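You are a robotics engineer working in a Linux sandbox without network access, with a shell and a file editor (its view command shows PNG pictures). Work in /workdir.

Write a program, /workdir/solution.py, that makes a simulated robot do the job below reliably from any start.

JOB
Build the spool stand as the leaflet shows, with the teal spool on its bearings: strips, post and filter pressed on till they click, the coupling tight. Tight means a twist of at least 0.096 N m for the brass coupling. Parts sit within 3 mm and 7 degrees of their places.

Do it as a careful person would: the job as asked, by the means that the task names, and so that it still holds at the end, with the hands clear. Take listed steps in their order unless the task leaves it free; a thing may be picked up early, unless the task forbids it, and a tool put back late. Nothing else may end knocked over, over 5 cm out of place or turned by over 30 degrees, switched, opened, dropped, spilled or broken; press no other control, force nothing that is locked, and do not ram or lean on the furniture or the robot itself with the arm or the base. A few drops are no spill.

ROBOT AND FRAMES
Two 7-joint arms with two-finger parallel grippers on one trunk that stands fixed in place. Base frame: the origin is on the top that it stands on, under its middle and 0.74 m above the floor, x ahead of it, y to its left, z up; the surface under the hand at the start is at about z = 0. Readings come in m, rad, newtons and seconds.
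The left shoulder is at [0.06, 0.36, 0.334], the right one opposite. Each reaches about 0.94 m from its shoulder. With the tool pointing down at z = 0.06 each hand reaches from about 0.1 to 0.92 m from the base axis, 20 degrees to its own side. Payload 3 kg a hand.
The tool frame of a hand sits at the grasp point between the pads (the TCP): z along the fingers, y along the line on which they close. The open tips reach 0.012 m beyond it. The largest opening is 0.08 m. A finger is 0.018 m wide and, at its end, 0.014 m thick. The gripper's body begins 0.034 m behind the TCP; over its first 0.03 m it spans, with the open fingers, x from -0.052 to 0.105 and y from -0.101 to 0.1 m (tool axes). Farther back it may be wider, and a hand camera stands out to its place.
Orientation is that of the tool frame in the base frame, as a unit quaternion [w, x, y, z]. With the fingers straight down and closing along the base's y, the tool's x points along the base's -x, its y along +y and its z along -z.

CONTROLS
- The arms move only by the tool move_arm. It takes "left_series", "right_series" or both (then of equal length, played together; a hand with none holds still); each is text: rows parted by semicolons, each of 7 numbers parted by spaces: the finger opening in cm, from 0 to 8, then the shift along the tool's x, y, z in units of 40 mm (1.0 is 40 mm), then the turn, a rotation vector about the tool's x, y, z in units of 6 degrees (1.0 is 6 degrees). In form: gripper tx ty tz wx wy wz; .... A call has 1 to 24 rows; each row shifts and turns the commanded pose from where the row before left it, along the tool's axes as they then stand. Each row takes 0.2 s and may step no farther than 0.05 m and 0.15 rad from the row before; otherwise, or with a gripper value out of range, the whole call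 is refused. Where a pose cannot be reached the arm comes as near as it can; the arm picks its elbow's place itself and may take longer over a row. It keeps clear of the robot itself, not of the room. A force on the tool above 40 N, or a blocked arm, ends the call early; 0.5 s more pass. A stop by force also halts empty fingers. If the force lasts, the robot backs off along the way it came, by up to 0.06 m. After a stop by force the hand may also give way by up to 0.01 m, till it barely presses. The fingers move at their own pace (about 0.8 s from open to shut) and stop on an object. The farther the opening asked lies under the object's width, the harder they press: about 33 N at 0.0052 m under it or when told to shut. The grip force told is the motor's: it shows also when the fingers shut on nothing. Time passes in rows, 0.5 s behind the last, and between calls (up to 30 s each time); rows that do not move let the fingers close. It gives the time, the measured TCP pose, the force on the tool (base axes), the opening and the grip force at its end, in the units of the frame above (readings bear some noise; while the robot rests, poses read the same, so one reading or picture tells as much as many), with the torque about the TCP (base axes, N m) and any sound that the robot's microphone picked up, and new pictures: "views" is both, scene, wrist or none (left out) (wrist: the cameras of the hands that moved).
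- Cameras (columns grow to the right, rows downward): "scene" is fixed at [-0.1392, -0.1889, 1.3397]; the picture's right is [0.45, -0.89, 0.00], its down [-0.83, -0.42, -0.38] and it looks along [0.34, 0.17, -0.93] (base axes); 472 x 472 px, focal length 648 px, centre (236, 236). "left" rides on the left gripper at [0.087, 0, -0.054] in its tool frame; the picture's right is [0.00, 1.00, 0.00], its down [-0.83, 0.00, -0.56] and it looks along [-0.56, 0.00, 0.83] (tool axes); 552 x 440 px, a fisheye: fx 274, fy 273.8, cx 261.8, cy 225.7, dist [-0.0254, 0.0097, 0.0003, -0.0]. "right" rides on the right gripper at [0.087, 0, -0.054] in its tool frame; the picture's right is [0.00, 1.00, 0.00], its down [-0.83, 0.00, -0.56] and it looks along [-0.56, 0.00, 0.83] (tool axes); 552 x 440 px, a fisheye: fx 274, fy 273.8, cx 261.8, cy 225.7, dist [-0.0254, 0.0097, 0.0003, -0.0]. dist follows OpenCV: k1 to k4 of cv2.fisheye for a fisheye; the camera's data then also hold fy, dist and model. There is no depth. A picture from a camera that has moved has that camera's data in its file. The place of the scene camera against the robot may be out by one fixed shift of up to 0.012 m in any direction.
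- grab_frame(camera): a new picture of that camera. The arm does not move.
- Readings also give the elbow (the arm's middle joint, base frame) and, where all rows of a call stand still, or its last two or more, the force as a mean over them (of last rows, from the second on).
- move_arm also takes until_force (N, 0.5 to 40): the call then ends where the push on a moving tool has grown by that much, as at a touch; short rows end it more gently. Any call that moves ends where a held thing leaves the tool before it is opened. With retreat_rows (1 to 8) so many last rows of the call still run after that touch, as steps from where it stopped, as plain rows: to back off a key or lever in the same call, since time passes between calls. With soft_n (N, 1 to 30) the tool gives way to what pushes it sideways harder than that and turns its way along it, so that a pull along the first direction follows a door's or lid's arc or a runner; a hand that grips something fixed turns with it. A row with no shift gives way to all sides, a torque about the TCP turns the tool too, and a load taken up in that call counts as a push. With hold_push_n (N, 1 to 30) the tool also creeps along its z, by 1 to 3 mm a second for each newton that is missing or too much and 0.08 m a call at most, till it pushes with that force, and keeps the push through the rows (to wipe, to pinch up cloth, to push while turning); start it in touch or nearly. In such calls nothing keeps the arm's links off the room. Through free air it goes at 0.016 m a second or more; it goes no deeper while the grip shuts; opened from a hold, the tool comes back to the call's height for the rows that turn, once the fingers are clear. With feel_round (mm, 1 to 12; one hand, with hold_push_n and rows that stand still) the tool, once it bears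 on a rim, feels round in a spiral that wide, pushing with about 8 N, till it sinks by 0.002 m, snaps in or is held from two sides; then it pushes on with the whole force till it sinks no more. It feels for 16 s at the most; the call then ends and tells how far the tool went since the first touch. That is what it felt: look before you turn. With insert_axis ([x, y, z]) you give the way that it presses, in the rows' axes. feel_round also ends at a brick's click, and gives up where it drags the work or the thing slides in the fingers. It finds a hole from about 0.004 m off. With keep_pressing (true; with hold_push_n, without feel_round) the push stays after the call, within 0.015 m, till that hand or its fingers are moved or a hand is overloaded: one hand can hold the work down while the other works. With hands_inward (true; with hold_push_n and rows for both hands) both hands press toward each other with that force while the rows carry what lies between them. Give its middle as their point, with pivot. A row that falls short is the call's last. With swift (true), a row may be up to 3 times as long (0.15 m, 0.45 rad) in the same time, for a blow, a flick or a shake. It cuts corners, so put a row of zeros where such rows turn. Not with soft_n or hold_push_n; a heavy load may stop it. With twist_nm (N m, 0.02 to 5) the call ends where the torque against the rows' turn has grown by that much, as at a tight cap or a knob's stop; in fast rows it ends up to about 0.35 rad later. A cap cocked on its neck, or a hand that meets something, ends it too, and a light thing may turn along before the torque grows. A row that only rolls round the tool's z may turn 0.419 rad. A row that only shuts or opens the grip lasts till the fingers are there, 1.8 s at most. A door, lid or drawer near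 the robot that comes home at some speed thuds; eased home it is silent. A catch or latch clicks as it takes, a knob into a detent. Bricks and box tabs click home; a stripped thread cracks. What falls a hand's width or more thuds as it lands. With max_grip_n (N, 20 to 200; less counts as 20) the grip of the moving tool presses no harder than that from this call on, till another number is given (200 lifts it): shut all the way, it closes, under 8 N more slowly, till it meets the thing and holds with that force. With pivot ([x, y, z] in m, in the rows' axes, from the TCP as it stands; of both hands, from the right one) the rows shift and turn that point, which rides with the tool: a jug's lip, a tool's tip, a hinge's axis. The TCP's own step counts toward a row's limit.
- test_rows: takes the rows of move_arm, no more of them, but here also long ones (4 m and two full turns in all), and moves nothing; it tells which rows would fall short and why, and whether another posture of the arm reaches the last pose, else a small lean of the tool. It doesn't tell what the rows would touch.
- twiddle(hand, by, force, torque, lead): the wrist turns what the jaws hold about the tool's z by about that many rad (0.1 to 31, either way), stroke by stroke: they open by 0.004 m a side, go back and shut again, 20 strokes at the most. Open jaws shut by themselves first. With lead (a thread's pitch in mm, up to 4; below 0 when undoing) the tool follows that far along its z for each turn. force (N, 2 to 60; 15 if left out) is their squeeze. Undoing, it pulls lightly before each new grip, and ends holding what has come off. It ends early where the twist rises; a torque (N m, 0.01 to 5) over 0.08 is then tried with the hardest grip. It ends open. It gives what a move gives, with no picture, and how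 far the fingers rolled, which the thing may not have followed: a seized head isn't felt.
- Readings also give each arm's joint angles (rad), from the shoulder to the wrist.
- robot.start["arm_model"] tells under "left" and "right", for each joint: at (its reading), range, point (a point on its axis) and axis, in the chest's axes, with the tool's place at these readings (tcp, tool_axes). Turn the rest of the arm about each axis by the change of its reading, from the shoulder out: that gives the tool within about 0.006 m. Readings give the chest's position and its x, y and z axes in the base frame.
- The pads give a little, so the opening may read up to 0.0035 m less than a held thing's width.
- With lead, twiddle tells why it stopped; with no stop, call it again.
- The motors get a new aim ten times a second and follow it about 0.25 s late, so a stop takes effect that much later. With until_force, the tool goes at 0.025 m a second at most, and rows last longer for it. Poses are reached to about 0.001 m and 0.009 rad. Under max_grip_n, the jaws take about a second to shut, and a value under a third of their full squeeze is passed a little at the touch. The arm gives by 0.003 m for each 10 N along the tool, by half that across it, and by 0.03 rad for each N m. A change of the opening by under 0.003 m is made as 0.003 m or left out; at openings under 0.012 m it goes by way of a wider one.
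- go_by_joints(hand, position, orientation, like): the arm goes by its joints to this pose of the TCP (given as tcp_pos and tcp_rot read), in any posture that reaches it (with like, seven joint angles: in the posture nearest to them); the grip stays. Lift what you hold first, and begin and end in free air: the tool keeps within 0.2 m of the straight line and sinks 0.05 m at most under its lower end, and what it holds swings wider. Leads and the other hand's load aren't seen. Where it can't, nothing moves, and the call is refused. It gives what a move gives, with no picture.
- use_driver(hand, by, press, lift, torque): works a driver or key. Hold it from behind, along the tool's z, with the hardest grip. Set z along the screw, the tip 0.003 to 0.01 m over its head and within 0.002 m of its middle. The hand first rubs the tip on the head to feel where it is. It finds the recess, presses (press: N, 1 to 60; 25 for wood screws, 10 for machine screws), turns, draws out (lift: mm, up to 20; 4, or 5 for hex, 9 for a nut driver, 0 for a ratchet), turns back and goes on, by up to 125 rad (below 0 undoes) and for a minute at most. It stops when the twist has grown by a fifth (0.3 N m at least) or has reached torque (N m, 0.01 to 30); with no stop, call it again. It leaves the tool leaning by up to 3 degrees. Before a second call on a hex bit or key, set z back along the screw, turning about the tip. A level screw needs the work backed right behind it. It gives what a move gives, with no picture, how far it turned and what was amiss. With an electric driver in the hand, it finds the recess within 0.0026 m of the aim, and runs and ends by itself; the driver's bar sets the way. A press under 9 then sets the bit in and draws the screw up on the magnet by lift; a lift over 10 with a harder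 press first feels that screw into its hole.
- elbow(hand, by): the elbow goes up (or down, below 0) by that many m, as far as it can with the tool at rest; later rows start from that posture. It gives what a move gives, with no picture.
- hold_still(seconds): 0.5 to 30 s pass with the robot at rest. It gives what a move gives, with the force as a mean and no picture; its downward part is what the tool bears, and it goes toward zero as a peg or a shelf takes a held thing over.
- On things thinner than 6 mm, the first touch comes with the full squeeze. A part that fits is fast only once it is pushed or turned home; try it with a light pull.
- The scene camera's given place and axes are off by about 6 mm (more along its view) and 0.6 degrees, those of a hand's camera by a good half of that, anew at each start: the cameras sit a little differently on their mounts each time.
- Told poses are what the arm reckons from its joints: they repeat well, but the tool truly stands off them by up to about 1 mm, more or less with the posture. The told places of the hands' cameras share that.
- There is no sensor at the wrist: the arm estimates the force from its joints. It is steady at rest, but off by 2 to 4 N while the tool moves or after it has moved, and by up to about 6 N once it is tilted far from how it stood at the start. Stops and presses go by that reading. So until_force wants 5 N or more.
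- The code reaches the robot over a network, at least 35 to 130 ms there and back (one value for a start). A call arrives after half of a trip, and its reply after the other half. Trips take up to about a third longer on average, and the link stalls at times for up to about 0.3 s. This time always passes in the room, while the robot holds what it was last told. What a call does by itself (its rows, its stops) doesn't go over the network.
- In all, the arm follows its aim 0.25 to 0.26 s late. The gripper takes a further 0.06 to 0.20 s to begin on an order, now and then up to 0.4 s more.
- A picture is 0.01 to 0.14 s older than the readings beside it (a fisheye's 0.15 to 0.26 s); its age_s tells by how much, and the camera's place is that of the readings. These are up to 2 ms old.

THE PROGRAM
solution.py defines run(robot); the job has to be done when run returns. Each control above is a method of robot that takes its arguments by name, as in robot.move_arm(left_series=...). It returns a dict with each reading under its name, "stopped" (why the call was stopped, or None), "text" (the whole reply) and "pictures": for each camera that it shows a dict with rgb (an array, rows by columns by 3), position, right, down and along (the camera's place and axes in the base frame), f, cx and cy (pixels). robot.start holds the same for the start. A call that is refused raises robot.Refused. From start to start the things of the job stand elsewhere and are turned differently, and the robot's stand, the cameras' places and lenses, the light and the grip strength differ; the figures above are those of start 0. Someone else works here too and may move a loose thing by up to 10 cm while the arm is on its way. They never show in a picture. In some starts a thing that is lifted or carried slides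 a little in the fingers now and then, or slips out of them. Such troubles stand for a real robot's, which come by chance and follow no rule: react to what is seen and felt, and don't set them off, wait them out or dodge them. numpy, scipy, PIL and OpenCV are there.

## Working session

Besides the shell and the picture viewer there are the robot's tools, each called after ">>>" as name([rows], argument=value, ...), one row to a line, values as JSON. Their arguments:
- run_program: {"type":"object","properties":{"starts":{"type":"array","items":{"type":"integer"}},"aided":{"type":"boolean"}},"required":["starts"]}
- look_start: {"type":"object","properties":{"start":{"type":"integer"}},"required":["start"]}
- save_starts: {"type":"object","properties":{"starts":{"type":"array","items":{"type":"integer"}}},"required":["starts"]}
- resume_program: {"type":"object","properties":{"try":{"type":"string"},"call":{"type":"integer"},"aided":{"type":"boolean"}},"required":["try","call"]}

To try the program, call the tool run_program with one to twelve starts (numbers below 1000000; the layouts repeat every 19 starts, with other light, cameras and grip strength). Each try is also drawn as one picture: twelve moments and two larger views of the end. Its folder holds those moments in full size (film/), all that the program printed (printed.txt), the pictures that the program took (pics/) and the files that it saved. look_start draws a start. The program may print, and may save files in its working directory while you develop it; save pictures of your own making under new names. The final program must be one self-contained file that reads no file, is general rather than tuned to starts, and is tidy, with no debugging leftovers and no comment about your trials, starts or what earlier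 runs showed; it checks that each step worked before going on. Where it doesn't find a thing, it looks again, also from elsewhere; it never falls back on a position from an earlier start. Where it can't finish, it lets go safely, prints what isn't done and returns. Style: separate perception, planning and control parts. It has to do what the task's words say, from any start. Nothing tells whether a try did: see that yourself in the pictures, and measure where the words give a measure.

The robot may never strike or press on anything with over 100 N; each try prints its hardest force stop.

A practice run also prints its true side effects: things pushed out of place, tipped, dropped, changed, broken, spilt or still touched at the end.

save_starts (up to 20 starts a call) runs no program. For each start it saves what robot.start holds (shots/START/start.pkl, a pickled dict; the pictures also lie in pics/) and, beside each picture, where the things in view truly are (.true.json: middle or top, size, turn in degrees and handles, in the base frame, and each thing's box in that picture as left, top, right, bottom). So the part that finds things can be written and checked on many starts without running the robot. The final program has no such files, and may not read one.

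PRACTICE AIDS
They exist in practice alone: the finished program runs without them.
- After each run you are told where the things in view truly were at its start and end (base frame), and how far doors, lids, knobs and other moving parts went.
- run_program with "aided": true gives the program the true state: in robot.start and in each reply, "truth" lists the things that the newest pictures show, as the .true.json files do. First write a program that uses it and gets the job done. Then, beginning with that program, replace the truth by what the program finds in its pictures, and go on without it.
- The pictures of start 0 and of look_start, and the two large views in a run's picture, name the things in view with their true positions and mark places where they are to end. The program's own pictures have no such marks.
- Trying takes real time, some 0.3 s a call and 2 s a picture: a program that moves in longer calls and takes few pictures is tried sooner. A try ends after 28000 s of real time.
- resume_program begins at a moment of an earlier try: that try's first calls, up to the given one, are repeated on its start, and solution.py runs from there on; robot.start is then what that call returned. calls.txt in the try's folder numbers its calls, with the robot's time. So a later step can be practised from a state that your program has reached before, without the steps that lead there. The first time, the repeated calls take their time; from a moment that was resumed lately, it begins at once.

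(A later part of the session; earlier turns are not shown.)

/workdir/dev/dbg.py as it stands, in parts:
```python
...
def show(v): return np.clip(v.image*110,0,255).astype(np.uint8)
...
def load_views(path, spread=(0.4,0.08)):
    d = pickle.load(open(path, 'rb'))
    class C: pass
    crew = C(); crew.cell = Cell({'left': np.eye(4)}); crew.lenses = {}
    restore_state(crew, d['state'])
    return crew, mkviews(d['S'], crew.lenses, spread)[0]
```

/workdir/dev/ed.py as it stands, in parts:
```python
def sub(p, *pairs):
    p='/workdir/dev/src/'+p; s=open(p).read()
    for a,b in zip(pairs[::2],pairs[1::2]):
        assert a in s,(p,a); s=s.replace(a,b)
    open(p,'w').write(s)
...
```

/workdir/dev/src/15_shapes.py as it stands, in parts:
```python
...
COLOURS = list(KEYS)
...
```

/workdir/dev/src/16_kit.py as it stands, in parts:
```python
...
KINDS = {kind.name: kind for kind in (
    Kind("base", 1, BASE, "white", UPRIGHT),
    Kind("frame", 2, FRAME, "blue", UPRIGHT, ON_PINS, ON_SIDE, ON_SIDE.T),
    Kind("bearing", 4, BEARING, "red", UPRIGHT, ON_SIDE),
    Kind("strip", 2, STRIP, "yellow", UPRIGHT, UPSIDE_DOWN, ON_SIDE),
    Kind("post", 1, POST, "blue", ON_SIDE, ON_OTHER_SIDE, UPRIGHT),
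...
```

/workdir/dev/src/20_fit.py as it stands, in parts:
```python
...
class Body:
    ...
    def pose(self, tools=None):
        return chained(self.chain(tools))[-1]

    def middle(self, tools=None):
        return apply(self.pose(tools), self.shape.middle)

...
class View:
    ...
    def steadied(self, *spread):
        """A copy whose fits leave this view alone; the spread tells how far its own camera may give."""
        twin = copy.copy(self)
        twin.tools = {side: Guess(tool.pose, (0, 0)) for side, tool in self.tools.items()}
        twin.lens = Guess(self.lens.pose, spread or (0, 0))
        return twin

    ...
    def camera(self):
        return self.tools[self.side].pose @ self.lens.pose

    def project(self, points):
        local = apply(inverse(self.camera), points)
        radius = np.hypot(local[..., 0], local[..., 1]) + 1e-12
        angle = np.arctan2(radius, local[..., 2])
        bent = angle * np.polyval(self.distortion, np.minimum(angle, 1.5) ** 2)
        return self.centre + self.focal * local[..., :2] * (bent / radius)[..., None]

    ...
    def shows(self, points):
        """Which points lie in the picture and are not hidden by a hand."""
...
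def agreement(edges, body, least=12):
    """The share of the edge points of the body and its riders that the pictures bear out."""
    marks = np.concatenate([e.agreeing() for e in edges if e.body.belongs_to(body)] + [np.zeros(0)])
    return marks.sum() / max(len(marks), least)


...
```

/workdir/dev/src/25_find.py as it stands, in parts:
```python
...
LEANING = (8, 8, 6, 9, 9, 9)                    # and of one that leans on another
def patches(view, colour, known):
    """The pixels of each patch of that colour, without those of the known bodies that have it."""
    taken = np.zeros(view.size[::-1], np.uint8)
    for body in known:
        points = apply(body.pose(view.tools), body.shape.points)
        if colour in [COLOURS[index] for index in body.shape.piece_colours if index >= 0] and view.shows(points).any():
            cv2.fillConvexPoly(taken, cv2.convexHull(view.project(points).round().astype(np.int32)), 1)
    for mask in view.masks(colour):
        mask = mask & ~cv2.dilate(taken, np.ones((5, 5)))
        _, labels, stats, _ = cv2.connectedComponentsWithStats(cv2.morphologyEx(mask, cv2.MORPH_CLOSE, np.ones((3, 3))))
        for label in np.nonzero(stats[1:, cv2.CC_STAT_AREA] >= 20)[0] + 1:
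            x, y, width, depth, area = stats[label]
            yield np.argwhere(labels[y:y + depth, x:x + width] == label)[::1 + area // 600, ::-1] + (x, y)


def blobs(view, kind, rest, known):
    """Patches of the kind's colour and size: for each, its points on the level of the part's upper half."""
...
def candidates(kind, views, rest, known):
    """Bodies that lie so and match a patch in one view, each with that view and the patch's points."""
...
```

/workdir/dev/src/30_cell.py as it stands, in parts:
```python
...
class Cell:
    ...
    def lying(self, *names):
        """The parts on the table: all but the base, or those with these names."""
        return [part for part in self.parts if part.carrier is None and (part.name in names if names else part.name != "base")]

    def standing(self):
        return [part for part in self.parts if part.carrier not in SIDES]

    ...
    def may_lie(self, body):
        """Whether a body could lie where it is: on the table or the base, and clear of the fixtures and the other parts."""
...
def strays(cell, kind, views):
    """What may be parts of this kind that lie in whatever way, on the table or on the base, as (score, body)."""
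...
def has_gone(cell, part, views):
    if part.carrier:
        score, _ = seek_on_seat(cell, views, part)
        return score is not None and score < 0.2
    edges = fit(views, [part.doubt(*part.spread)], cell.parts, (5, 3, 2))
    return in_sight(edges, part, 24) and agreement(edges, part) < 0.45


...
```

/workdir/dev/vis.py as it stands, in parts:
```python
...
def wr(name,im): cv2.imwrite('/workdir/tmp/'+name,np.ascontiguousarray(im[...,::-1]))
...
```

```bash
cd /workdir; export OMP_NUM_THREADS=1 OPENBLAS_NUM_THREADS=1; cat > /tmp/t36.py <<'E'
exec(open('dev/load.py').read())
crew,V=load_views('runs/078_start36/rev_0364_left.pkl'); cell=crew.cell
V=[v.steadied(0.7,0.1) for v in V]
kind=KINDS['bearing']
print([ (p.name,p.middle().round(3)) for p in cell.lying('bearing')])
for rest in kind.rests:
    print('rest',rest[2].round(4))
    for k,v in enumerate(V):
        for pts in blobs(v,kind,rest,cell.standing()):
            print('  view',k,pts.mean(0).round(3),len(pts),np.round(cv2.minAreaRect(pts[:,:2].astype(np.float32))[1],3), np.linalg.norm(pts.mean(0)-v.camera[:3,3]).round(3))
    for body,view,pts in candidates(kind,V,rest,cell.standing()): print('   cand',body.middle().round(4))
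for s,b in sorted(strays(cell,kind,V),key=lambda o:-o[0]): print(round(s,2),b.middle().round(4),b.pose()[2,:3].round(2),cell.may_lie(b))
ims=[]
for v in V:
    p=v.project(np.array([[0.332,0.215,0.008]]))[0].astype(int)
    im=show(v); im=cv2.copyMakeBorder(im,80,80,80,80,cv2.BORDER_CONSTANT)[p[1]:p[1]+160,p[0]:p[0]+160]
    ims.append(cv2.resize(im,None,fx=2.5,fy=2.5,interpolation=cv2.INTER_CUBIC))
wr('a.png',np.hstack(ims))
E
python3 /tmp/t36.py
```

```text
[('bearing', array([0.311, 0.212, 0.015])), ('bearing', array([0.269, 0.214, 0.015])), ('bearing', array([0.227, 0.215, 0.014]))]
rest [0.    0.    1.    0.015]
  view 1 [0.268 0.214 0.016] 239 [0.021 0.021] 0.271
  view 2 [0.227 0.214 0.016] 352 [0.019 0.019] 0.148
  view 2 [0.269 0.213 0.016] 356 [0.019 0.019] 0.142
  view 3 [0.227 0.217 0.016] 241 [0.021 0.022] 0.31
  view 3 [0.27  0.215 0.016] 243 [0.021 0.022] 0.307
   cand [0.269 0.215 0.015]
   cand [0.227 0.216 0.015]
   cand [0.271 0.213 0.015]
   cand [0.228 0.215 0.015]
rest [0.    0.    1.    0.007]
  view 1 [0.26  0.217 0.009] 239 [0.021 0.022] 0.282
  view 2 [0.224 0.209 0.009] 352 [0.021 0.02 ] 0.157
  view 2 [0.269 0.207 0.009] 356 [0.02  0.021] 0.151
  view 3 [0.226 0.221 0.009] 241 [0.022 0.022] 0.318
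  view 3 [0.27  0.22  0.009] 243 [0.021 0.023] 0.315
rest [0.    0.    1.    0.004]
  view 1 [0.255 0.219 0.005] 239 [0.022 0.023] 0.288
  view 2 [0.222 0.206 0.005] 352 [0.021 0.021] 0.162
  view 2 [0.269 0.204 0.005] 356 [0.021 0.021] 0.156
  view 3 [0.225 0.224 0.005] 241 [0.022 0.023] 0.323
  view 3 [0.27  0.222 0.005] 243 [0.021 0.023] 0.32
rest [0.    1.    0.    0.011]
  view 0 [0.338 0.215 0.015] 164 [0.017 0.009] 0.176
  view 1 [0.267 0.214 0.015] 239 [0.021 0.021] 0.272
  view 2 [0.226 0.214 0.015] 352 [0.02  0.019] 0.148
  view 2 [0.269 0.212 0.015] 356 [0.019 0.02 ] 0.143
  view 2 [0.319 0.215 0.015] 402 [0.039 0.02 ] 0.149
  view 3 [ 0.446 -0.233  0.015] 38 [0.011 0.029] 0.427
  view 3 [ 0.452 -0.111  0.015] 22 [0.03  0.006] 0.36
  view 3 [0.227 0.217 0.015] 241 [0.021 0.022] 0.31
  view 3 [0.27  0.216 0.015] 243 [0.021 0.022] 0.307
  view 3 [0.321 0.213 0.015] 460 [0.022 0.041] 0.311
   cand [0.329 0.213 0.011]
   cand [0.329 0.213 0.011]
   cand [0.262 0.219 0.011]
   cand [0.262 0.219 0.011]
0.76 [0.262 0.214 0.009] [-0.01  0.86  0.51] False
0.76 [0.262 0.214 0.009] [ 0.01  0.86 -0.51] False
0.76 [0.262 0.214 0.009] [-0.01 -0.86 -0.51] False
0.76 [0.262 0.214 0.009] [ 0.01 -0.86  0.51] False
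0.73 [0.269 0.209 0.011] [-0.    0.87  0.49] False
0.73 [0.269 0.209 0.011] [ 0.    0.87 -0.49] False
0.73 [0.269 0.209 0.011] [-0.   -0.87 -0.49] False
0.73 [0.269 0.209 0.011] [ 0.   -0.87  0.49] False
0.5 [0.332 0.215 0.015] [ 0.    1.   -0.05] True
0.5 [0.332 0.215 0.015] [-0.    1.    0.05] True
0.5 [0.332 0.215 0.015] [ 0.   -1.    0.05] True
0.5 [0.332 0.215 0.015] [-0.   -1.   -0.05] True
0.43 [0.33  0.215 0.011] [-0.  1.  0.] True
0.43 [0.33  0.215 0.011] [ 0.  1. -0.] True
0.26 [0.221 0.22  0.008] [-0.    0.86  0.51] False
0.26 [0.221 0.22  0.008] [ 0.    0.86 -0.51] False
0.26 [0.221 0.22  0.008] [-0.   -0.86 -0.51] False
0.26 [0.221 0.22  0.008] [ 0.   -0.86  0.51] False
0.18 [0.264 0.218 0.014] [0. 1. 0.] False
0.18 [0.264 0.218 0.014] [-0.  1. -0.] False
0.18 [0.264 0.218 0.014] [ 0. -1. -0.] False
0.18 [0.264 0.218 0.014] [-0. -1.  0.] False
```

View /workdir/tmp/a.png

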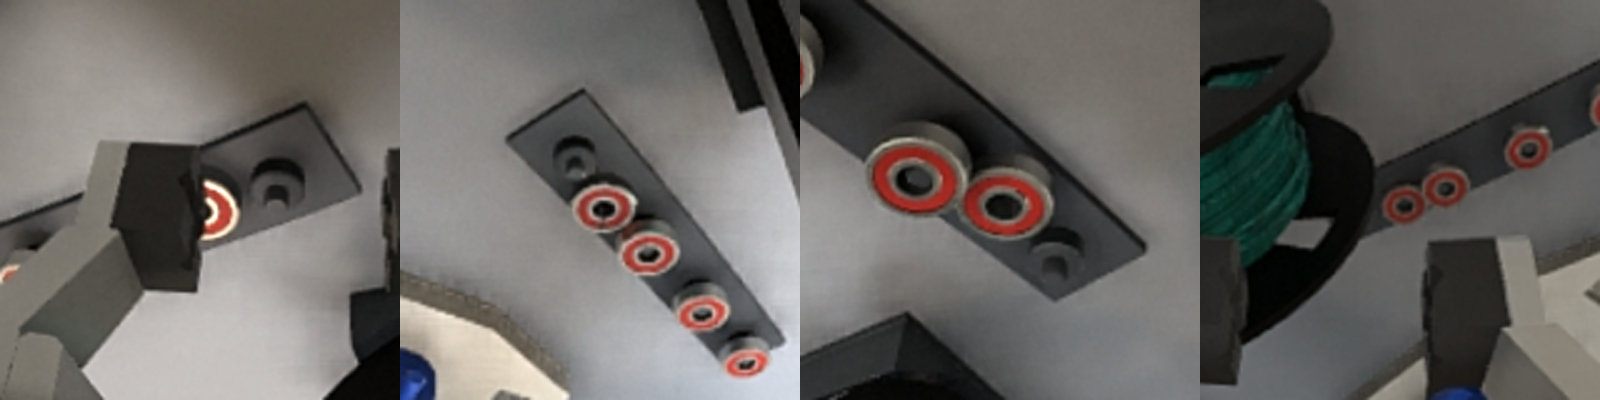

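```bash
cd /workdir; cat dev/src/15_shapes.py dev/src/16_kit.py
```

```text
# For each colour, the weights of red, green and blue whose sum is high on it and low on its surroundings.
KEYS = {"blue": (-0.6, -0.4, 1), "yellow": (0.5, 0.5, -1), "pink": (1, -0.8, -0.2), "brass": (0.8, 0.2, -1),
        "red": (1, -0.6, -0.4), "teal": (-1, 0.6, 0.4), "white": (0.4, 0.35, 0.25), "black": (-0.4, -0.35, -0.25)}
COLOURS = list(KEYS)


def ring(radius, x=0.0, y=0.0, corners=28):
    angles = np.arange(corners) * 2 * np.pi / corners
    return np.c_[x + radius * np.cos(angles), y + radius * np.sin(angles)]


def oblong(x0, x1, y0, y1, radius=0.0):
    """A rectangle with round corners, anticlockwise."""
    angles = np.linspace(0, np.pi / 2, 7 if radius else 1)
    centres = [(x1 - radius, y1 - radius), (x0 + radius, y1 - radius), (x0 + radius, y0 + radius), (x1 - radius, y0 + radius)]
    return np.array([(x + radius * np.cos(a + k * np.pi / 2), y + radius * np.sin(a + k * np.pi / 2))
                     for k, (x, y) in enumerate(centres) for a in angles])


def layers(*pairs):
    """The corners of outlines at their heights: outline, z, outline, z, ..."""
    return np.vstack([np.c_[outline, np.full(len(outline), z)] for outline, z in zip(pairs[::2], pairs[1::2])])


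def prism(outline, z0, z1):
    return layers(outline, z0, outline, z1)


class Shape:
    """A thing as convex pieces, with points on its edges for the camera and boxes for the planner."""

    def __init__(self, pieces, boxes, marks=(), spacing=2.5):
        """pieces: (corners, colour or None); marks: (outline with its colour to the left, its z, how it is turned, colour); in mm."""
        self.boxes = boxes
        self.planes, self.piece_colours, samples = [], [], []
        for corners, colour in pieces:
            hull = ConvexHull(corners)
            self.planes.append(np.unique(hull.equations.round(5), axis=0) * (1, 1, 1, MM))
            self.piece_colours.append(COLOURS.index(colour) if colour else -1)
            for face, slot in itertools.product(range(len(hull.simplices)) if colour else (), range(3)):
                other = hull.neighbors[face, slot]
                one, two = hull.equations[[face, other], :3]
                if face < other and one @ two < 0.9999:
                    a, b = corners[np.delete(hull.simplices[face], slot)]
                    samples += [(*p, *unit(b - a), *one, *two, COLOURS.index(colour), 0) for p in self.along(a, b, spacing)]
        for outline, z, attitude, colour in marks:
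            corners, facing = apply(attitude, layers(outline, z)), attitude[:3, 2]
            for a, b in zip(corners, np.roll(corners, -1, 0)):
                outward = np.cross(unit(b - a), facing)
                samples += [(*p, *unit(b - a), *facing, *outward, COLOURS.index(colour), 1) for p in self.along(a, b, spacing)]
        samples = np.array(samples)
        self.points, self.tangents = samples[:, :3] * MM, samples[:, 3:6]
        self.faces, self.others = samples[:, 6:9], samples[:, 9:12]
        self.colours, self.is_mark = samples[:, 12].astype(int), samples[:, 13] > 0
        self.corners = np.vstack([corners for corners, _ in pieces]) * MM
        self.middle = (self.corners.min(0) + self.corners.max(0)) / 2
        self.core = pieces[0][0].mean(0) * MM       # the middle of the main piece
        self.radius = np.linalg.norm(self.corners - self.middle, axis=1).max()

    @staticmethod
    def along(a, b, spacing):
        count = max(1, int(np.linalg.norm(b - a) / spacing))
        return a + (np.arange(count)[:, None] + 0.5) / count * (b - a)

    def edges_seen_from(self, eye):
        """The points on the outline and on the marks that face the eye, with their outward directions."""
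        rays = unit(eye - self.points)
        one, two = (rays * self.faces).sum(1), (rays * self.others).sum(1)
        flattest = np.where(self.colours == COLOURS.index("red"), 0.3, 0.12)     # a bearing's seal is sunk
        index = np.nonzero(np.where(self.is_mark, one > flattest, one * two < 0))[0]
        across = unit(np.cross(self.tangents[index], rays[index]))
        side = self.others[index] + self.faces[index] * ~self.is_mark[index, None]
        return index, across * np.sign((across * side).sum(1))[:, None]

    def hits(self, eye, points):
        """Where the ray from the eye through each point enters each piece (1 at the point, infinite for a miss)."""
        out = np.full((len(points), len(self.planes)), np.inf)
        rays = points - eye
        near = np.linalg.norm(np.cross(unit(rays), self.middle - eye), axis=1) < self.radius
        for index, planes in enumerate(self.planes if near.any() else ()):
            slopes = rays[near] @ planes[:, :3].T + 1e-15
            at = -(planes[:, :3] @ eye + planes[:, 3]) / slopes
            enter, leave = np.where(slopes < 0, at, -np.inf).max(1), np.where(slopes > 0, at, np.inf).min(1)
            out[near, index] = np.where((enter < leave) & (enter > 0), enter, np.inf)
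        return out


# The kit, in millimetres. The base's origin is under its middle, with y towards its nose. A frame's origin is on
# its back between the pins, with y towards its top edge; a strip's is on its face with the holes. The other parts
# have z along their axis, from the end that goes on first.
BASE_TOP, SLOT_X, SLOT_Y, SOCKET_Y = 14.0, 16.5, -26.0, 76.0
PIN_X, PIN_TOP, PIN_HEIGHT, PLATE, RIB_TOP = 45.2, 23.8, 38.3, 8.0, 18.0
POST_TOP = 67.8
UPRIGHT, UPSIDE_DOWN, ON_SIDE, ON_OTHER_SIDE = np.eye(4), turn(x=np.pi), turn(x=np.pi / 2), turn(y=np.pi / 2)
ON_PINS = turn(x=153.7 * DEG)       # a frame that lies on the tips of its pins and the edge of its tab

BASE_OUTLINE = np.array([(42, -96), (50, -88), (50, 44), (24, 96), (-24, 96), (-50, 44), (-50, -88), (-42, -96)], float)
BASE_HOLES = [oblong(x - 4.4, x + 4.4, SLOT_Y - 30.4, SLOT_Y + 30.4) for x in (SLOT_X, -SLOT_X)]
BASE_HOLES.append(oblong(-13.4, 13.4, SOCKET_Y - 10.4, SOCKET_Y + 10.4))
BASE = Shape([(prism(BASE_OUTLINE, 0, BASE_TOP), None)], Boxes.spans((-50, 50, -96, 62, 0, 14), (-38, 38, 62, 96, 0, 14)),
             [(outline, BASE_TOP, UPRIGHT, "white") for outline in [BASE_OUTLINE] + [hole[::-1] for hole in BASE_HOLES]], 3.0)

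FRAME = Shape([(prism(oblong(-59, 59, -23.5, 13.5, 11.5), 0, PLATE), "blue"), (prism(oblong(-30, 30, -35, -20), 0, PLATE), "blue"),
               (prism(oblong(-14.4, 14.4, -13.5, -5.9), 4, RIB_TOP), "blue")]
              + [(layers(ring(3.8, x), 4, ring(3.8, x), 22.2, ring(3.1, x), PIN_TOP), "blue") for x in (PIN_X, -PIN_X)]
              + [(prism(ring(5.3, x), 4, 9.5), "blue") for x in (PIN_X, -PIN_X)],
              Boxes.spans((-59, 59, -23.5, 13.5, 0, 8), (-30, 30, -35, -23, 0, 8), (-14, 14, -13.5, -5.5, 8, 18),
                          (41.5, 49.5, -4, 4, 8, 24), (-49.5, -41.5, -4, 4, 8, 24)))

STRIP = Shape([(prism(np.vstack([ring(14, 45), ring(14, -45)]), 0, 9), "yellow")], Boxes.spans((-59, 59, -14, 14, 0, 9)),
              [(ring(3.7, x)[::-1], 0, UPSIDE_DOWN, "yellow") for x in (PIN_X, -PIN_X)])

SEAL = [(outline, 3.5, face, "red") for outline in (ring(8.7), ring(5.9, corners=20)[::-1]) for face in (UPRIGHT, UPSIDE_DOWN)]
BEARING = Shape([(prism(ring(11), -3.5, 3.5), None)], Boxes.spans((-11, 11, -11, 11, -3.5, 3.5)), SEAL)

POST = Shape([(prism(oblong(-13, 13, -10, 10), 0, POST_TOP), "blue"), (layers(ring(4), 60, ring(4), 75.5, ring(3), 77), "blue")],
             Boxes.spans((-13, 13, -10, 10, 0, POST_TOP), (-4, 4, -4, 4, POST_TOP, 77)),
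             [(oblong(-7, 7, 30.6, 59.5)[::-1], 10, turn(z=yaw) @ ON_SIDE, "blue") for yaw in (0, np.pi)], 2.0)

COUPLING = Shape([(prism(ring(9 / np.cos(np.pi / 6), corners=6), 0, 12), "brass"), (prism(ring(7.5), 6, 16), "brass"),
                  (prism(ring(4), 10, 23), "black")], Boxes.spans((-10.4, 10.4, -9, 9, 0, 16), (-4, 4, -4, 4, 16, 23)), spacing=1.2)

FILTER = Shape([(layers(ring(11), 0, ring(11), 22, ring(5), 28), "pink")], Boxes.spans((-11, 11, -11, 11, 0, 28)),
               [(ring(4.8, corners=20)[::-1], 0, UPSIDE_DOWN, "pink")], 1.8)

SPOOL = Shape([(prism(ring(80, corners=72), z, z + 3), "black") for z in (-28, 25)] + [(prism(ring(62, corners=48), -25, 25), "teal")],
              Boxes([turn(z=k * np.pi / 6) for k in range(6)], [(0.08, 0.0215, 0.028)] * 6), spacing=6.0)

LEAFLET_SLOPE = np.arcsin(265 / 297)
LEAFLET = Shape([(prism(oblong(-210, 210, 0, 297), -1, 0), None)], Boxes.spans((-210, 210, 0, 297, -200, 2)),
                [(oblong(-210, 210, 0, 297), 0, UPRIGHT, "white")], 8.0)


class Kind:
    """A sort of part: how many the kit has, its shape and colour, and the ways in which it can lie (the usual one first)."""

    def __init__(self, name, count, shape, colour, *attitudes):
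        self.name, self.count, self.shape, self.colour, self.attitudes = name, count, shape, colour, attitudes
        self.rests = [self.resting(attitude) for attitude in attitudes]

    def resting(self, attitude):
        """The pose in which it lies so on the table, with its middle over the origin."""
        corners = apply(attitude, self.shape.corners)
        low, high = corners.min(0), corners.max(0)
        return shift(*-(low + high)[:2] / 2, -low[2]) @ attitude


KINDS = {kind.name: kind for kind in (
    Kind("base", 1, BASE, "white", UPRIGHT),
    Kind("frame", 2, FRAME, "blue", UPRIGHT, ON_PINS, ON_SIDE, ON_SIDE.T),
    Kind("bearing", 4, BEARING, "red", UPRIGHT, ON_SIDE),
    Kind("strip", 2, STRIP, "yellow", UPRIGHT, UPSIDE_DOWN, ON_SIDE),
    Kind("post", 1, POST, "blue", ON_SIDE, ON_OTHER_SIDE, UPRIGHT),
    Kind("coupling", 1, COUPLING, "brass", ON_SIDE, UPRIGHT, UPSIDE_DOWN),
    Kind("filter", 1, FILTER, "pink", ON_SIDE, UPRIGHT, UPSIDE_DOWN),
    Kind("spool", 1, SPOOL, "teal", ON_SIDE))}
KINDS["bearing"].rests[:0] = shift(z=0.0145), shift(z=0.0075)                   # on a peg of the holder, and on its plate
KINDS["spool"].rests.insert(0, shift(z=0.004) @ KINDS["spool"].rests[0])        # on its chock
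```

```bash
cd /workdir; cat dev/src/60_arm.py dev/src/10_hand.py
```

```text
# ======================================================================================
# Control: moving one arm
# ======================================================================================

class Link:
    """The line to the robot; keeps its latest readings and counts the clicks that it has heard."""

    def __init__(self, robot):
        self.robot = robot
        self.readings = dict(robot.start)
        self.clicks = 0

    def call(self, name, **arguments):
        try:
            reply = getattr(self.robot, name)(**arguments)
        except self.robot.Refused as refusal:
            raise Trouble(f"{name} was refused: {refusal}") from None
        self.readings.update(reply)
        self.clicks += bool(re.search(r"heard:.*(snap|click)", reply.get("text", "")))
        return reply


class Arm:
    """One arm: its readings, its grip and its straight and joint moves."""

    def __init__(self, link, side):
        self.link, self.side = link, side
        self.kinematics = Kinematics(side, link.readings)
        self.aim = self.pose            # the commanded pose, as far as it can be told
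        self.grip = self.opening        # the opening last commanded
        self.way_out = []               # the poses by which the hand gets out of close quarters

    def reading(self, name):
        return np.array(self.link.readings[f"{self.side}_{name}"])

    @property
    def pose(self):
        return pose_of(Rotation.from_quat(np.roll(self.reading("tcp_rot"), -1)).as_matrix(), self.reading("tcp_pos"))

    @property
    def joints(self):
        return self.reading("joint angles")

    @property
    def opening(self):
        return float(self.reading("gripper_width"))

    def check_grip(self):
        if self.grip == 0 and self.opening < 3 * MM:
            raise Trouble(f"the {self.side} hand is shut and empty")

    def play(self, poses, grips=None, **options):
        """Sends the poses as rows; gives the last reply."""
        rows, before = [], self.aim
        for pose, grip in zip(poses, grips or [self.grip] * len(poses)):
            step = inverse(before) @ pose
            numbers = [np.clip(grip * 100, 0, 8), *step[:3, 3] / 0.04, *rotvec(step) / (6 * DEG)]
            rows.append(" ".join(f"{n:.5f}" for n in numbers))
            before, self.grip = pose, grip
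        for first in range(0, len(rows), 24):
            reply = self.link.call("move_arm", **{f"{self.side}_series": "; ".join(rows[first:first + 24])}, **options)
            if reply["stopped"]:
                break
        distance, angle = apart(self.pose, before)
        gave_way = reply["stopped"] or distance > 12 * MM or angle > 4 * DEG
        self.aim = blend(before, self.pose, 1 if gave_way else 0.4)
        self.check_grip()
        return reply

    def line(self, *goals, step=0.025, **options):
        """Moves straight through the goals, by this step for each row."""
        poses = [p for a, b in zip((self.aim, *goals), goals) for p in between(a, b, step, min(0.12, step * 12))]
        return self.play(poses, **options)

    def reach(self, *goals, **options):
        """A straight move that has to arrive."""
        reply = self.line(*goals, **options)
        distance, angle = apart(self.pose, goals[-1])
        if reply["stopped"] or distance > 5 * MM or angle > 3 * DEG:
            raise Trouble(f"the {self.side} arm ended {distance / MM:.0f} mm short: {reply['stopped']}")

    def creep(self, goal, run):
        """Comes to the goal along the run (a shift in the base frame) in short moves, each of which sharpens the aim."""
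        for share in np.linspace(1, 0, 5):
            self.reach(shift(*-share * np.asarray(run)) @ goal, step=0.006)

    def advance(self, vector, step=0.002, **options):
        """Shifts the hand by a vector in the base frame."""
        return self.line(shift(*vector) @ self.aim, step=step, **options)

    def set_grip(self, opening, force=200):
        """Opens or shuts the fingers and waits for them."""
        return self.play([self.aim] * 2, [opening] * 2, max_grip_n=force)

    def leave(self):
        """Gets out of close quarters, slowly at first."""
        way, self.way_out = self.way_out, []
        if way:
            self.line(between(self.aim, way[0], 0.02, 1)[0], step=0.005)
            self.line(*way)

    def twiddle(self, angle, torque, pitch):
        """Turns what is between the fingers along its thread and opens them; tells whether it met the torque."""
        reply = self.link.call("twiddle", hand=self.side, by=angle, force=20, torque=torque, lead=pitch / MM)
        self.aim, self.grip = self.pose, self.opening
        return bool(reply["stopped"])

    def swing(self, path):
        """Goes by the joints through these postures, in short legs; a leg that is refused is done in rows."""
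        before = self.joints
        for posture in path:
            legs = int(np.ceil(np.abs((posture - before) / [0.7, 0.6, 0.9, 0.7, 1.2, 1.0, 1.8]).max()))
            for start, joints in itertools.pairwise(np.linspace(before, posture, legs + 1)):
                goal = self.kinematics.tool(joints)
                quaternion = np.roll(Rotation.from_matrix(goal[:3, :3]).as_quat(), 1)
                try:
                    reply = self.link.call("go_by_joints", hand=self.side, position=goal[:3, 3].tolist(),
                                           orientation=quaternion.tolist(), like=joints.tolist())
                except Trouble:
                    self.reach(*self.kinematics.frames(np.linspace(start, joints, 7)[1:])[:, 7])
                    continue
                self.aim = self.pose if reply["stopped"] else goal
                self.check_grip()
                if reply["stopped"]:
                    raise Trouble(f"the {self.side} arm was stopped on its way: {reply['stopped']}")
            before = posture


# ======================================================================================
# Shapes of the hand and of the kit
# ======================================================================================

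TIP = 0.012             # how far the fingers reach beyond the TCP
LENS = from_axes((-0.8262, 0, -0.5634), (-0.5634, 0, 0.8262), (0.087, 0, -0.054))   # camera in the tool frame
DOWN = turn(y=np.pi)    # fingers down, camera towards the robot

GRIPPER = Boxes.spans((-20, 20, -102, 102, -60, -34), (-23, 23, -102, 102, -100, -60), (-31, 31, -55, 55, -104, -55))
CAMERA = Boxes.spans((-22, 22, -10, 24, -26, 1)).moved(LENS) + Boxes.spans((25, 85, -12, 12, -125, -85))
PALM = GRIPPER + CAMERA + Boxes.spans((-52.5, 0, -18, 18, -100, -46))


def finger_boxes(opening):
    half = opening / 2 / MM
    return Boxes.spans(*[span for s in (1, -1) for span in (
        (-9, 9, s * half, s * (half + 14.5), -9, 12), (-10.5, 10.5, s * half, s * (half + 26), -34, -9))])


WRIST = Boxes.spans((-48, 48, -48, 48, -260, -100))


def finger_shadows(opening):
    """What the fingers hide, with a little to spare."""
    return finger_boxes(opening).grown(0.5 * MM)
```

```bash
cd /workdir; export OMP_NUM_THREADS=1 OPENBLAS_NUM_THREADS=1; cat > /tmp/e.py <<'E'
exec(open('dev/ed.py').read())
sub('25_find.py', "if colour in [COLOURS[index] for index in body.shape.piece_colours if index >= 0] and view.shows(points).any():", "if COLOURS.index(colour) in body.shape.colours and view.shows(points).any():")
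sub('30_cell.py', "agreement(edges, part) < 0.45", "agreement(edges, part) < (0.7 if part.spread is LEANING else 0.45)")
E
python3 /tmp/e.py; python3 /tmp/t36.py | tail -22; grep ">>\|TROUBLE\|LOSE\|enter" runs/078_start47/log.txt | grep -v "look_at\|back_off" | cut -c1-200 | sed -n '13,200p' | grep -v "review\|bring\|hand_over\|LOSE" | head -80
```

```text
   cand [0.333 0.214 0.011]
   cand [0.329 0.213 0.011]
   cand [0.329 0.213 0.011]
   cand [0.329 0.217 0.011]
   cand [0.329 0.217 0.011]
   cand [0.333 0.219 0.011]
   cand [0.333 0.219 0.011]
0.96 [0.332 0.216 0.007] [-0. -0.  1.] True
0.96 [0.332 0.216 0.007] [-0. -0.  1.] True
0.73 [0.332 0.215 0.004] [-0. -0.  1.] True
0.57 [0.333 0.215 0.011] [ 0.  1. -0.] True
0.57 [0.333 0.215 0.011] [-0.  1.  0.] True
0.54 [0.331 0.216 0.004] [-0.  0.  1.] True
0.43 [0.328 0.221 0.014] [-0.  0.  1.] True
0.43 [0.33  0.215 0.011] [-0.  1.  0.] True
0.43 [0.33  0.215 0.011] [ 0.  1. -0.] True
0.41 [0.329 0.217 0.011] [0. 1. 0.] True
0.41 [0.329 0.217 0.011] [-0.  1. -0.] True
0.36 [0.337 0.212 0.015] [0. 0. 1.] True
0.35 [0.333 0.218 0.011] [-0.  1. -0.] True
0.35 [0.333 0.218 0.011] [0. 1. 0.] True
0.32 [0.33  0.211 0.015] [0. 0. 1.] True
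[49] enter filter mid [0.294 0.252 0.011] up [ 0.  1. -0.] 
[49] enter coupling mid [0.173 0.366 0.009] up [ 0.  1. -0.] 
[49] >> place_base
[49] >> pick_up strip right tilt-15 c0.1
[66] >> lay strip 
[77] >> slide base right tilt-12 c0.1 
[95] >> nudge coupling
[115] enter coupling mid [0.172 0.4   0.009] up [-0.  1.  0.] 
[145] >> nudge coupling
[185] enter coupling mid [0.172 0.4   0.009] up [-0.  1.  0.] 
[198] >> nudge coupling
[235] enter coupling mid [0.172 0.4   0.009] up [-0.  1.  0.] 
[249] >> do_step ('frame', 1)
[249] >> pick_up frame left tilt-10 c0.0
[319] >> do_step ('frame', -1)
[319] >> pick_up frame left tilt0 c0.1
[340] >> lay frame 
[351] >> pick_up frame left tilt-20 c0.1
[420] >> do_step ('bearing', 1, 1)
[420] >> pick_up bearing right tilt-24 c0.3
[506] >> do_step ('bearing', 1, -1)
[506] >> pick_up bearing right tilt-24 c0.4
[600] >> do_step ('bearing', -1, 1)
[600] >> pick_up bearing left tilt-12 c0.1
[687] >> do_step ('bearing', -1, -1)
[687] >> pick_up bearing right tilt-24 c0.5
[773] >> do_step ('strip', 1)
[773] >> pick_up strip left tilt-15 c0.1
[866] >> do_step ('strip', -1)
[866] >> slide strip left tilt0 c0.0 
[887] >> pick_up strip left tilt-15 c0.3
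[976] >> do_step ('post',)
[976] >> pick_up post right tilt-15 c0.1
[1049] >> do_step ('coupling',)
[1049] >> nudge coupling
[1074] enter coupling mid [0.179 0.393 0.009] up [ 0.  1. -0.] 
[1091] >> nudge coupling
[1114] enter coupling mid [0.179 0.393 0.009] up [-0.  1.  0.] 
[1127] >> nudge coupling
[1160] enter coupling mid [0.179 0.393 0.009] up [0. 1. 0.] 
[1173] >> nudge coupling
[1206] enter coupling mid [0.178 0.393 0.009] up [ 0.  1. -0.] 
[1219] >> nudge coupling
[1242] enter coupling mid [0.178 0.392 0.009] up [-0.  1.  0.] 
[1254] >> nudge coupling
[1277] enter coupling mid [0.178 0.392 0.009] up [-0.  1.  0.] 
[1290] >> nudge coupling
[1323] enter coupling mid [0.179 0.393 0.009] up [ 0.  1. -0.] 
[1336] >> nudge coupling
[1369] enter coupling mid [0.179 0.392 0.009] up [ 0.  1. -0.] 
[1382] >> nudge coupling
[1405] enter coupling mid [0.178 0.389 0.009] up [0. 1. 0.] 
[1417] >> nudge coupling
[1440] enter coupling mid [0.186 0.384 0.009] up [-0.  1. -0.] 
[1454] TROUBLE no hand gets a good hold on the coupling @ fetch:2587<do_step:2901
[1467] >> do_step ('coupling',)
[1467] >> nudge coupling
[1499] enter coupling mid [0.186 0.38  0.009] up [ 0.  1. -0.] 
[1514] >> nudge coupling
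[1554] enter coupling mid [0.183 0.376 0.009] up [0. 1. 0.] 
[1569] >> nudge coupling
[1601] enter coupling mid [0.194 0.358 0.009] up [-0.  1.  0.] 
[1615] >> pick_up coupling right tilt-28 c4.4
[1635] >> lay coupling 
[1647] >> pick_up coupling right tilt-10 c0.3
[1764] >> do_step ('filter',)
[1764] >> pick_up filter right tilt-20 c0.1
[1785] >> lay filter 
[1798] >> pick_up filter left tilt-20 c0.1
[1871] >> do_step ('spool',)
[1871] >> pick_up spool right tilt20 c0.0
```

```bash
cd /workdir; sed -n 1,260p dev/src/40_kin.py
```

```text
# ======================================================================================
# Planning: the arms' kinematics, clearances and paths
# ======================================================================================

# Modified Denavit-Hartenberg rows (a, d, alpha) from the shoulder out, and the tool's length.
LINKS = [(0, 0, 0), (0, 0, -np.pi / 2), (0, 0.316, np.pi / 2), (0.0825, 0, np.pi / 2),
         (-0.0825, 0.384, -np.pi / 2), (0, 0, np.pi / 2), (0.088, 0, np.pi / 2)]
TOOL_LENGTH = 0.207
JOINT_ZERO = np.array([0, 0, 0, 0, 0, np.pi, np.pi])

# Balls that cover the right arm's links: (link, x, y, z, radius). The left arm is its mirror image.
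LINK_BALLS = np.array([
    (0, 0, -0.07, 0, 0.06), (1, 0, 0, 0.07, 0.06), (1, 0, -0.09, 0.02, 0.06), (1, 0, -0.17, 0, 0.06),
    (2, 0, 0, -0.08, 0.06), (2, 0.04, 0.04, -0.02, 0.06), (2, 0.0825, 0.06, 0, 0.055),
    (3, 0, 0, 0.06, 0.055), (3, -0.05, 0.05, 0.03, 0.06), (3, -0.0825, 0.10, 0, 0.06),
    (4, 0, 0, -0.22, 0.06), (4, 0, 0.05, -0.17, 0.05), (4, 0, 0.08, -0.12, 0.04), (4, 0, 0.085, -0.06, 0.042),
    (4, 0, 0.08, 0, 0.055), (4, 0, 0.035, 0, 0.05), (5, 0, 0, 0, 0.05), (5, 0.045, 0, 0, 0.05),
    (5, 0.088, 0.045, 0, 0.052), (5, 0.088, -0.01, 0, 0.05), (6, 0, 0, 0.075, 0.047),
    (6, 0.045, 0.02, 0.08, 0.028), (6, 0.045, -0.02, 0.08, 0.028)])
WRIST_BALLS = LINK_BALLS[:, 0] >= 5

# The fixed column under a shoulder, and the room above it that the upper arm needs even when it makes way.
ARM_FOOT = Boxes.spans((-155, 10, -97, 97, 0, 25), (-155, 72, -48, 48, 0, 150), (-130, 48, -72, 72, 0, 150), (0, 87, -14, 14, 0, 150),
                       (-58, 58, -58, 58, 140, 280))
UPPER_ARM = Boxes.spans((-70, 70, -120, 120, 260, 400), (-70, 50, -60, 60, 400, 700))

ARM_MARGIN = 0.015      # the least room between an arm and a thing
ELBOW_ROOM = 0.025      # and between the two arms
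LEVERS = np.array([0.6, 0.6, 0.5, 0.5, 0.25, 0.25, 0.12])       # about how far the hand goes for a radian of each joint


class Kinematics:
    """Forward and inverse kinematics of one arm."""

    def __init__(self, side, start):
        model = start["arm_model"][side]
        mirror = np.sign(model["axis"][0][2])
        self.signs = np.array([mirror, 1, mirror, -1, mirror, -1, mirror])
        self.ball_places = LINK_BALLS[:, 1:4] * np.where(LINK_BALLS[:, :1] % 2, (1, 1, mirror), (1, mirror, 1))
        self.shoulder = np.add(start["chest position"], model["point"][0])
        self.low, self.high = np.array(model["range"]).T
        self.whim, self.taste = 0.0, np.zeros(7)        # a random share of the strain, which makes plans come out differently
        self.shunned = []                               # tool poses at which the task at hand has failed

    @staticmethod
    def link(index, angles):
        a, d, alpha = LINKS[index]
        c, s, ca, sa = np.cos(angles), np.sin(angles), np.cos(alpha), np.sin(alpha)
        out = np.zeros((len(angles), 4, 4))
        out[:, 0, 0], out[:, 0, 1] = c, -s
        out[:, 1, 0], out[:, 1, 1], out[:, 2, 0], out[:, 2, 1] = s * ca, c * ca, s * sa, c * sa
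        out[:, 1, 2], out[:, 2, 2], out[:, :, 3] = -sa, ca, (a, -d * sa, d * ca, 1)
        return out

    def frames(self, joints):
        """For each posture, the frames of the seven links and of the tool."""
        angles = np.atleast_2d(joints) * self.signs + JOINT_ZERO
        frame, out = shift(*self.shoulder), []
        for index in range(7):
            frame = frame @ self.link(index, angles[:, index])
            out.append(frame)
        return np.stack(out + [frame @ shift(z=TOOL_LENGTH)], 1)

    def tool(self, joints):
        return self.frames(joints)[0, 7]

    def keeps_in(self, space, joints):
        """For each posture, whether the TCP lies between the two corners of the space."""
        places = self.frames(joints)[:, 7, :3, 3]
        return ((places > space[0]) & (places < space[1])).all(1)

    def balls(self, frames):
        links = frames[:, LINK_BALLS[:, 0].astype(int)]
        return np.einsum("nbij,bj->nbi", links[..., :3, :3], self.ball_places) + links[..., :3, 3]

    def slack(self, joints):
        """How far the nearest joint is from its limit."""
        return np.minimum(joints - self.low, self.high - joints).min(-1)

    def strain(self, joints):
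        """How awkward postures are: joints near their limits, the elbow low or stretched, the wrist twisted."""
        room = np.minimum(joints - self.low, self.high - joints)
        room[..., 3] += 0.15
        return ((np.maximum(0.45 - room, 0) ** 2).sum(-1) * 12 + 0.6 * joints[..., 2] ** 2 + 0.12 * joints[..., 4] ** 2
                + 0.08 * joints[..., 0] ** 2 + 6 * np.maximum(1.0 - joints[..., 3], 0) ** 2 + self.whim * np.sin(joints @ self.taste) ** 2)

    def aversion(self, tool):
        return sum(4 * np.exp(-np.sum(np.divide(apart(tool, other), (0.1, 0.4)) ** 2)) for other in self.shunned)

    def postures(self, pose, slack=0.06):
        """Postures that reach the pose, over the last joint's range, the easiest first."""
        last = np.arange(self.low[6], self.high[6], 0.04) * self.signs[6] + np.pi
        wrist = pose @ shift(z=-TOOL_LENGTH) @ np.linalg.inv(self.link(6, last))
        back = np.einsum("ni,nij->nj", self.shoulder - wrist[:, :3, 3], wrist[:, :3, :3])
        upper, fore = complex(-LINKS[3][0], -LINKS[2][1]), complex(LINKS[4][0], LINKS[4][1])
        cosine = (abs(upper) ** 2 + abs(fore) ** 2 - (back ** 2).sum(1)) / (2 * abs(upper) * abs(fore))
        elbow = np.angle(upper) - np.angle(fore) + np.arccos(np.clip(cosine, -1, 1))
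        span = upper * np.exp(-1j * elbow) - fore
        sine = back[:, 2] / (span.real + 1e-12)
        keep = (np.abs(cosine) < 1) & (np.abs(sine) < 1)
        last, wrist, back, elbow, span, sine = (v[keep] for v in (last, wrist, back, elbow, span, sine))
        found = []
        for roll in (np.arcsin(sine), np.pi - np.arcsin(sine)):
            bend = np.arctan2(span.imag, span.real * np.cos(roll)) - np.arctan2(back[:, 1], back[:, 0])
            outer = self.link(3, elbow) @ self.link(4, roll) @ self.link(5, bend)
            r = wrist[:, :3, :3] @ outer[:, :3, :3].transpose(0, 2, 1)
            for s in (1, -1):
                found.append(np.stack([np.arctan2(s * r[:, 1, 2], s * r[:, 0, 2]),
                                       s * np.arccos(np.clip(r[:, 2, 2], -1, 1)),
                                       np.arctan2(s * r[:, 2, 1], -s * r[:, 2, 0]), elbow, roll, bend, last], 1))
        middle = (self.low + self.high) / 2
        joints = ((np.concatenate(found) - JOINT_ZERO) * self.signs - middle + np.pi) % (2 * np.pi) - np.pi + middle
        joints = joints[self.slack(joints) > slack]
        return joints[np.argsort(self.strain(joints))]

    def follow(self, joints, poses, agility=0.065):
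        """The postures with which the arm follows the poses by the least joint motion; None at a limit or near a singularity."""
        out = []
        for pose in poses:
            for _ in range(6):
                frames = self.frames(joints)[0]
                error = np.r_[pose[:3, 3] - frames[7, :3, 3], rotvec(pose[:3, :3] @ frames[7, :3, :3].T)]
                axes = frames[:7, :3, 2] * self.signs[:, None]
                jacobian = np.vstack([np.cross(axes, frames[7, :3, 3] - frames[:7, :3, 3]).T, axes.T])
                if np.abs(error).max() < 3e-4:
                    break
                joints = joints + jacobian.T @ np.linalg.solve(jacobian @ jacobian.T + 1e-4 * np.eye(6), error)
            else:
                return None
            if self.slack(joints) < 0.02 or np.linalg.svd(jacobian, compute_uv=False)[-1] < agility:
                return None
            out.append(joints)
        return np.array(out)


class Clearance:
    """Tells how far one arm, with its hand and load, stays from the room, itself and the other arm."""

    def __init__(self, kinematics, opening, things, load=Boxes(), air=AIR):
        """things: the boxes to avoid; load: boxes in the tool frame; air: the space in which paths keep the TCP."""
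        self.kinematics, self.things = kinematics, things + (ARM_FOOT + UPPER_ARM).moved(shift(*kinematics.shoulder[:2] * (1, -1)))
        self.hand = PALM.grown(3 * MM) + finger_boxes(opening) + load
        self.foot, self.air = ARM_FOOT.moved(shift(*kinematics.shoulder[:2])), air
        self.feet = (self.foot + self.foot.moved(shift(y=-2 * kinematics.shoulder[1]))).grown(ARM_MARGIN)
        self.far_hand, self.far_balls, self.hands_meet = Boxes(), np.zeros((0, 4)), False

    def beside(self, other, joints, hands_meet=False):
        """The same, while the other arm stands in those postures."""
        both, frames = copy.copy(self), other.kinematics.frames(joints)
        both.far_hand = sum((other.hand.moved(tool) for tool in frames[:, 7]), Boxes())
        both.far_balls = np.vstack([np.c_[balls, LINK_BALLS[:, 4]] for balls in other.kinematics.balls(frames)])
        both.hands_meet = hands_meet
        return both

    def among(self, things):
        """The same among other things."""
        twin = copy.copy(self)
        twin.things = things
        return twin

    def hand_to_boxes(self, tools, things, far=0.08):
        boxes = tools[:, None] @ self.hand.poses
        n, h, t = np.nonzero(things.distances(boxes[..., :3, 3]) - np.linalg.norm(self.hand.halves, axis=1)[:, None] < far)
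        gaps = np.full(len(tools), far)
        if len(n):
            np.minimum.at(gaps, n, box_gaps(boxes[n, h], self.hand.halves[h], things.poses[t], things.halves[t]))
        return gaps

    def hand_to_balls(self, tools, centres, radii):
        local = (centres - tools[:, None, :3, 3]) @ tools[:, :3, :3]
        return (self.hand.distances(local).min(-1) - radii).min(-1)

    def of_hand(self, tools):
        """Clearance of the hand at these tool poses, up to 4 cm."""
        return self.hand_to_boxes(tools, self.things + self.feet, 0.04)

    def of_arm(self, joints):
        """Clearance of the links in these postures; that of the arm from itself counts fourfold, as it is known well."""
        frames = self.kinematics.frames(joints)
        balls, radii = self.kinematics.balls(frames), LINK_BALLS[:, 4] + ARM_MARGIN
        pairs = np.linalg.norm(balls[:, WRIST_BALLS, None] - balls[:, None, :4], axis=-1)
        return np.min([((self.things.near(balls, 0.15) + TABLE).distances(balls[:, 2:]).min(-1) - radii[2:]).min(-1),
                       (self.foot.distances(balls[:, 12:]).min(-1) - radii[12:]).min(-1),
                       4 * (self.hand_to_balls(frames[:, 7], balls[:, :12], LINK_BALLS[:12, 4]) - 5 * MM),
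                       4 * (pairs - LINK_BALLS[WRIST_BALLS, 4, None] - LINK_BALLS[:4, 4]).min((1, 2))], 0)

    def from_other_arm(self, joints):
        """In these postures, the room that is left to the other arm and its hand beyond the least."""
        frames = self.kinematics.frames(joints)
        if not len(self.far_balls):
            return np.full(len(frames), np.inf)
        balls, tools, (centres, radii) = self.kinematics.balls(frames), frames[:, 7], (self.far_balls[:, :3], self.far_balls[:, 3])
        gaps = [(np.linalg.norm(balls[:, :, None] - centres, axis=-1) - LINK_BALLS[:, 4:] - radii).min((1, 2)) - ELBOW_ROOM,
                (self.far_hand.distances(balls).min(-1) - LINK_BALLS[:, 4]).min(-1) - ARM_MARGIN,
                self.hand_to_balls(tools, centres[None], radii) - ARM_MARGIN]
        return np.min(gaps if self.hands_meet else gaps + [self.hand_to_boxes(tools, self.far_hand) - 0.01], 0)

    def of(self, joints):
        """For each posture, the clearance from the room and that from the other arm."""
        alone = np.minimum(self.of_arm(joints), self.of_hand(self.kinematics.frames(joints)[:, 7]))
        return np.c_[alone, self.from_other_arm(joints)]


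def waiting_postures(kinematics, rng):
    """Easy postures with the hand in the air on the arm's own side."""
    postures = []
    for farthest in [(0.62, 0.2, 0.6), (0.5, 0, 0.3)] * 600:
        place = rng.uniform((0.2, -0.3, 0.17), farthest) * (1, np.sign(kinematics.shoulder[1]), 1)
        tool = shift(*place + (0, kinematics.shoulder[1], 0)) @ turn(z=rng.uniform(-2, 2)) @ DOWN @ turn(y=rng.uniform(0, 0.5))
        postures += list(kinematics.postures(tool, 0.3)[:1])
    return np.array(postures)


class Line:
    """The postures with which an arm runs straight through some tool poses, and how awkward they are."""

    def __init__(self, clearance, postures, cost):
        self.clearance, self.postures, self.cost = clearance, postures, cost
        self.first, self.last = postures[0], postures[-1]

    def last_balls(self):
        return self.clearance.kinematics.balls(self.clearance.kinematics.frames(self.last))[0]


def plan_lines(clearance, poses, near=None, tries=5, variety=0.15):
    """Lines through the poses whose postures differ by that much, the easiest first."""
    def links_gaps(postures):
        return np.minimum(clearance.of_arm(postures), clearance.from_other_arm(postures))

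    kinematics = clearance.kinematics
    ends = kinematics.postures(poses[-1])
    if not len(ends) or clearance.of_hand(np.array(poses)).min() < 0 or not len(kinematics.postures(poses[0])):
        return
    way = [poses[0]] + [p for a, b in zip(poses, poses[1:]) for p in between(a, b, 0.015, 0.12)]
    if clearance.of_hand(np.array(way)).min() < 0:
        return
    ends = ends[::1 + len(ends) // 60]
    gaps = links_gaps(ends)
    costs = kinematics.strain(ends) + 40 * np.maximum(0.02 - gaps, 0) + kinematics.aversion(poses[0])
    if near is not None:
        costs = costs + 0.25 * np.linalg.norm(ends - near, axis=1)
    tried = []
    for index in np.argsort(costs):
        if len(tried) < tries and gaps[index] > 0 and all(np.abs(ends[index] - q).max() > variety for q in tried):
            tried.append(ends[index])
            back = kinematics.follow(ends[index], way[::-1])
            if back is not None and links_gaps(back).min() > 0 and kinematics.slack(back).min() > 0.05:
                cramped = 100 * max(0.02 - clearance.of(back[-1]).min(), 0)
                yield Line(clearance, back[::-1], costs[index] + 0.3 * kinematics.strain(back[-1]) + cramped)


def plan_line(clearance, poses, near=None, tries=5):
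    return next(plan_lines(clearance, poses, near, tries), None)


def plan_together(lines, helping):
    """Of lines for one arm and lines for the other, the easiest two that leave each other room: (cost, line, line) or None."""
    def samples(line):
        return line.postures[np.linspace(0, len(line.postures) - 1, 4).astype(int)]
```

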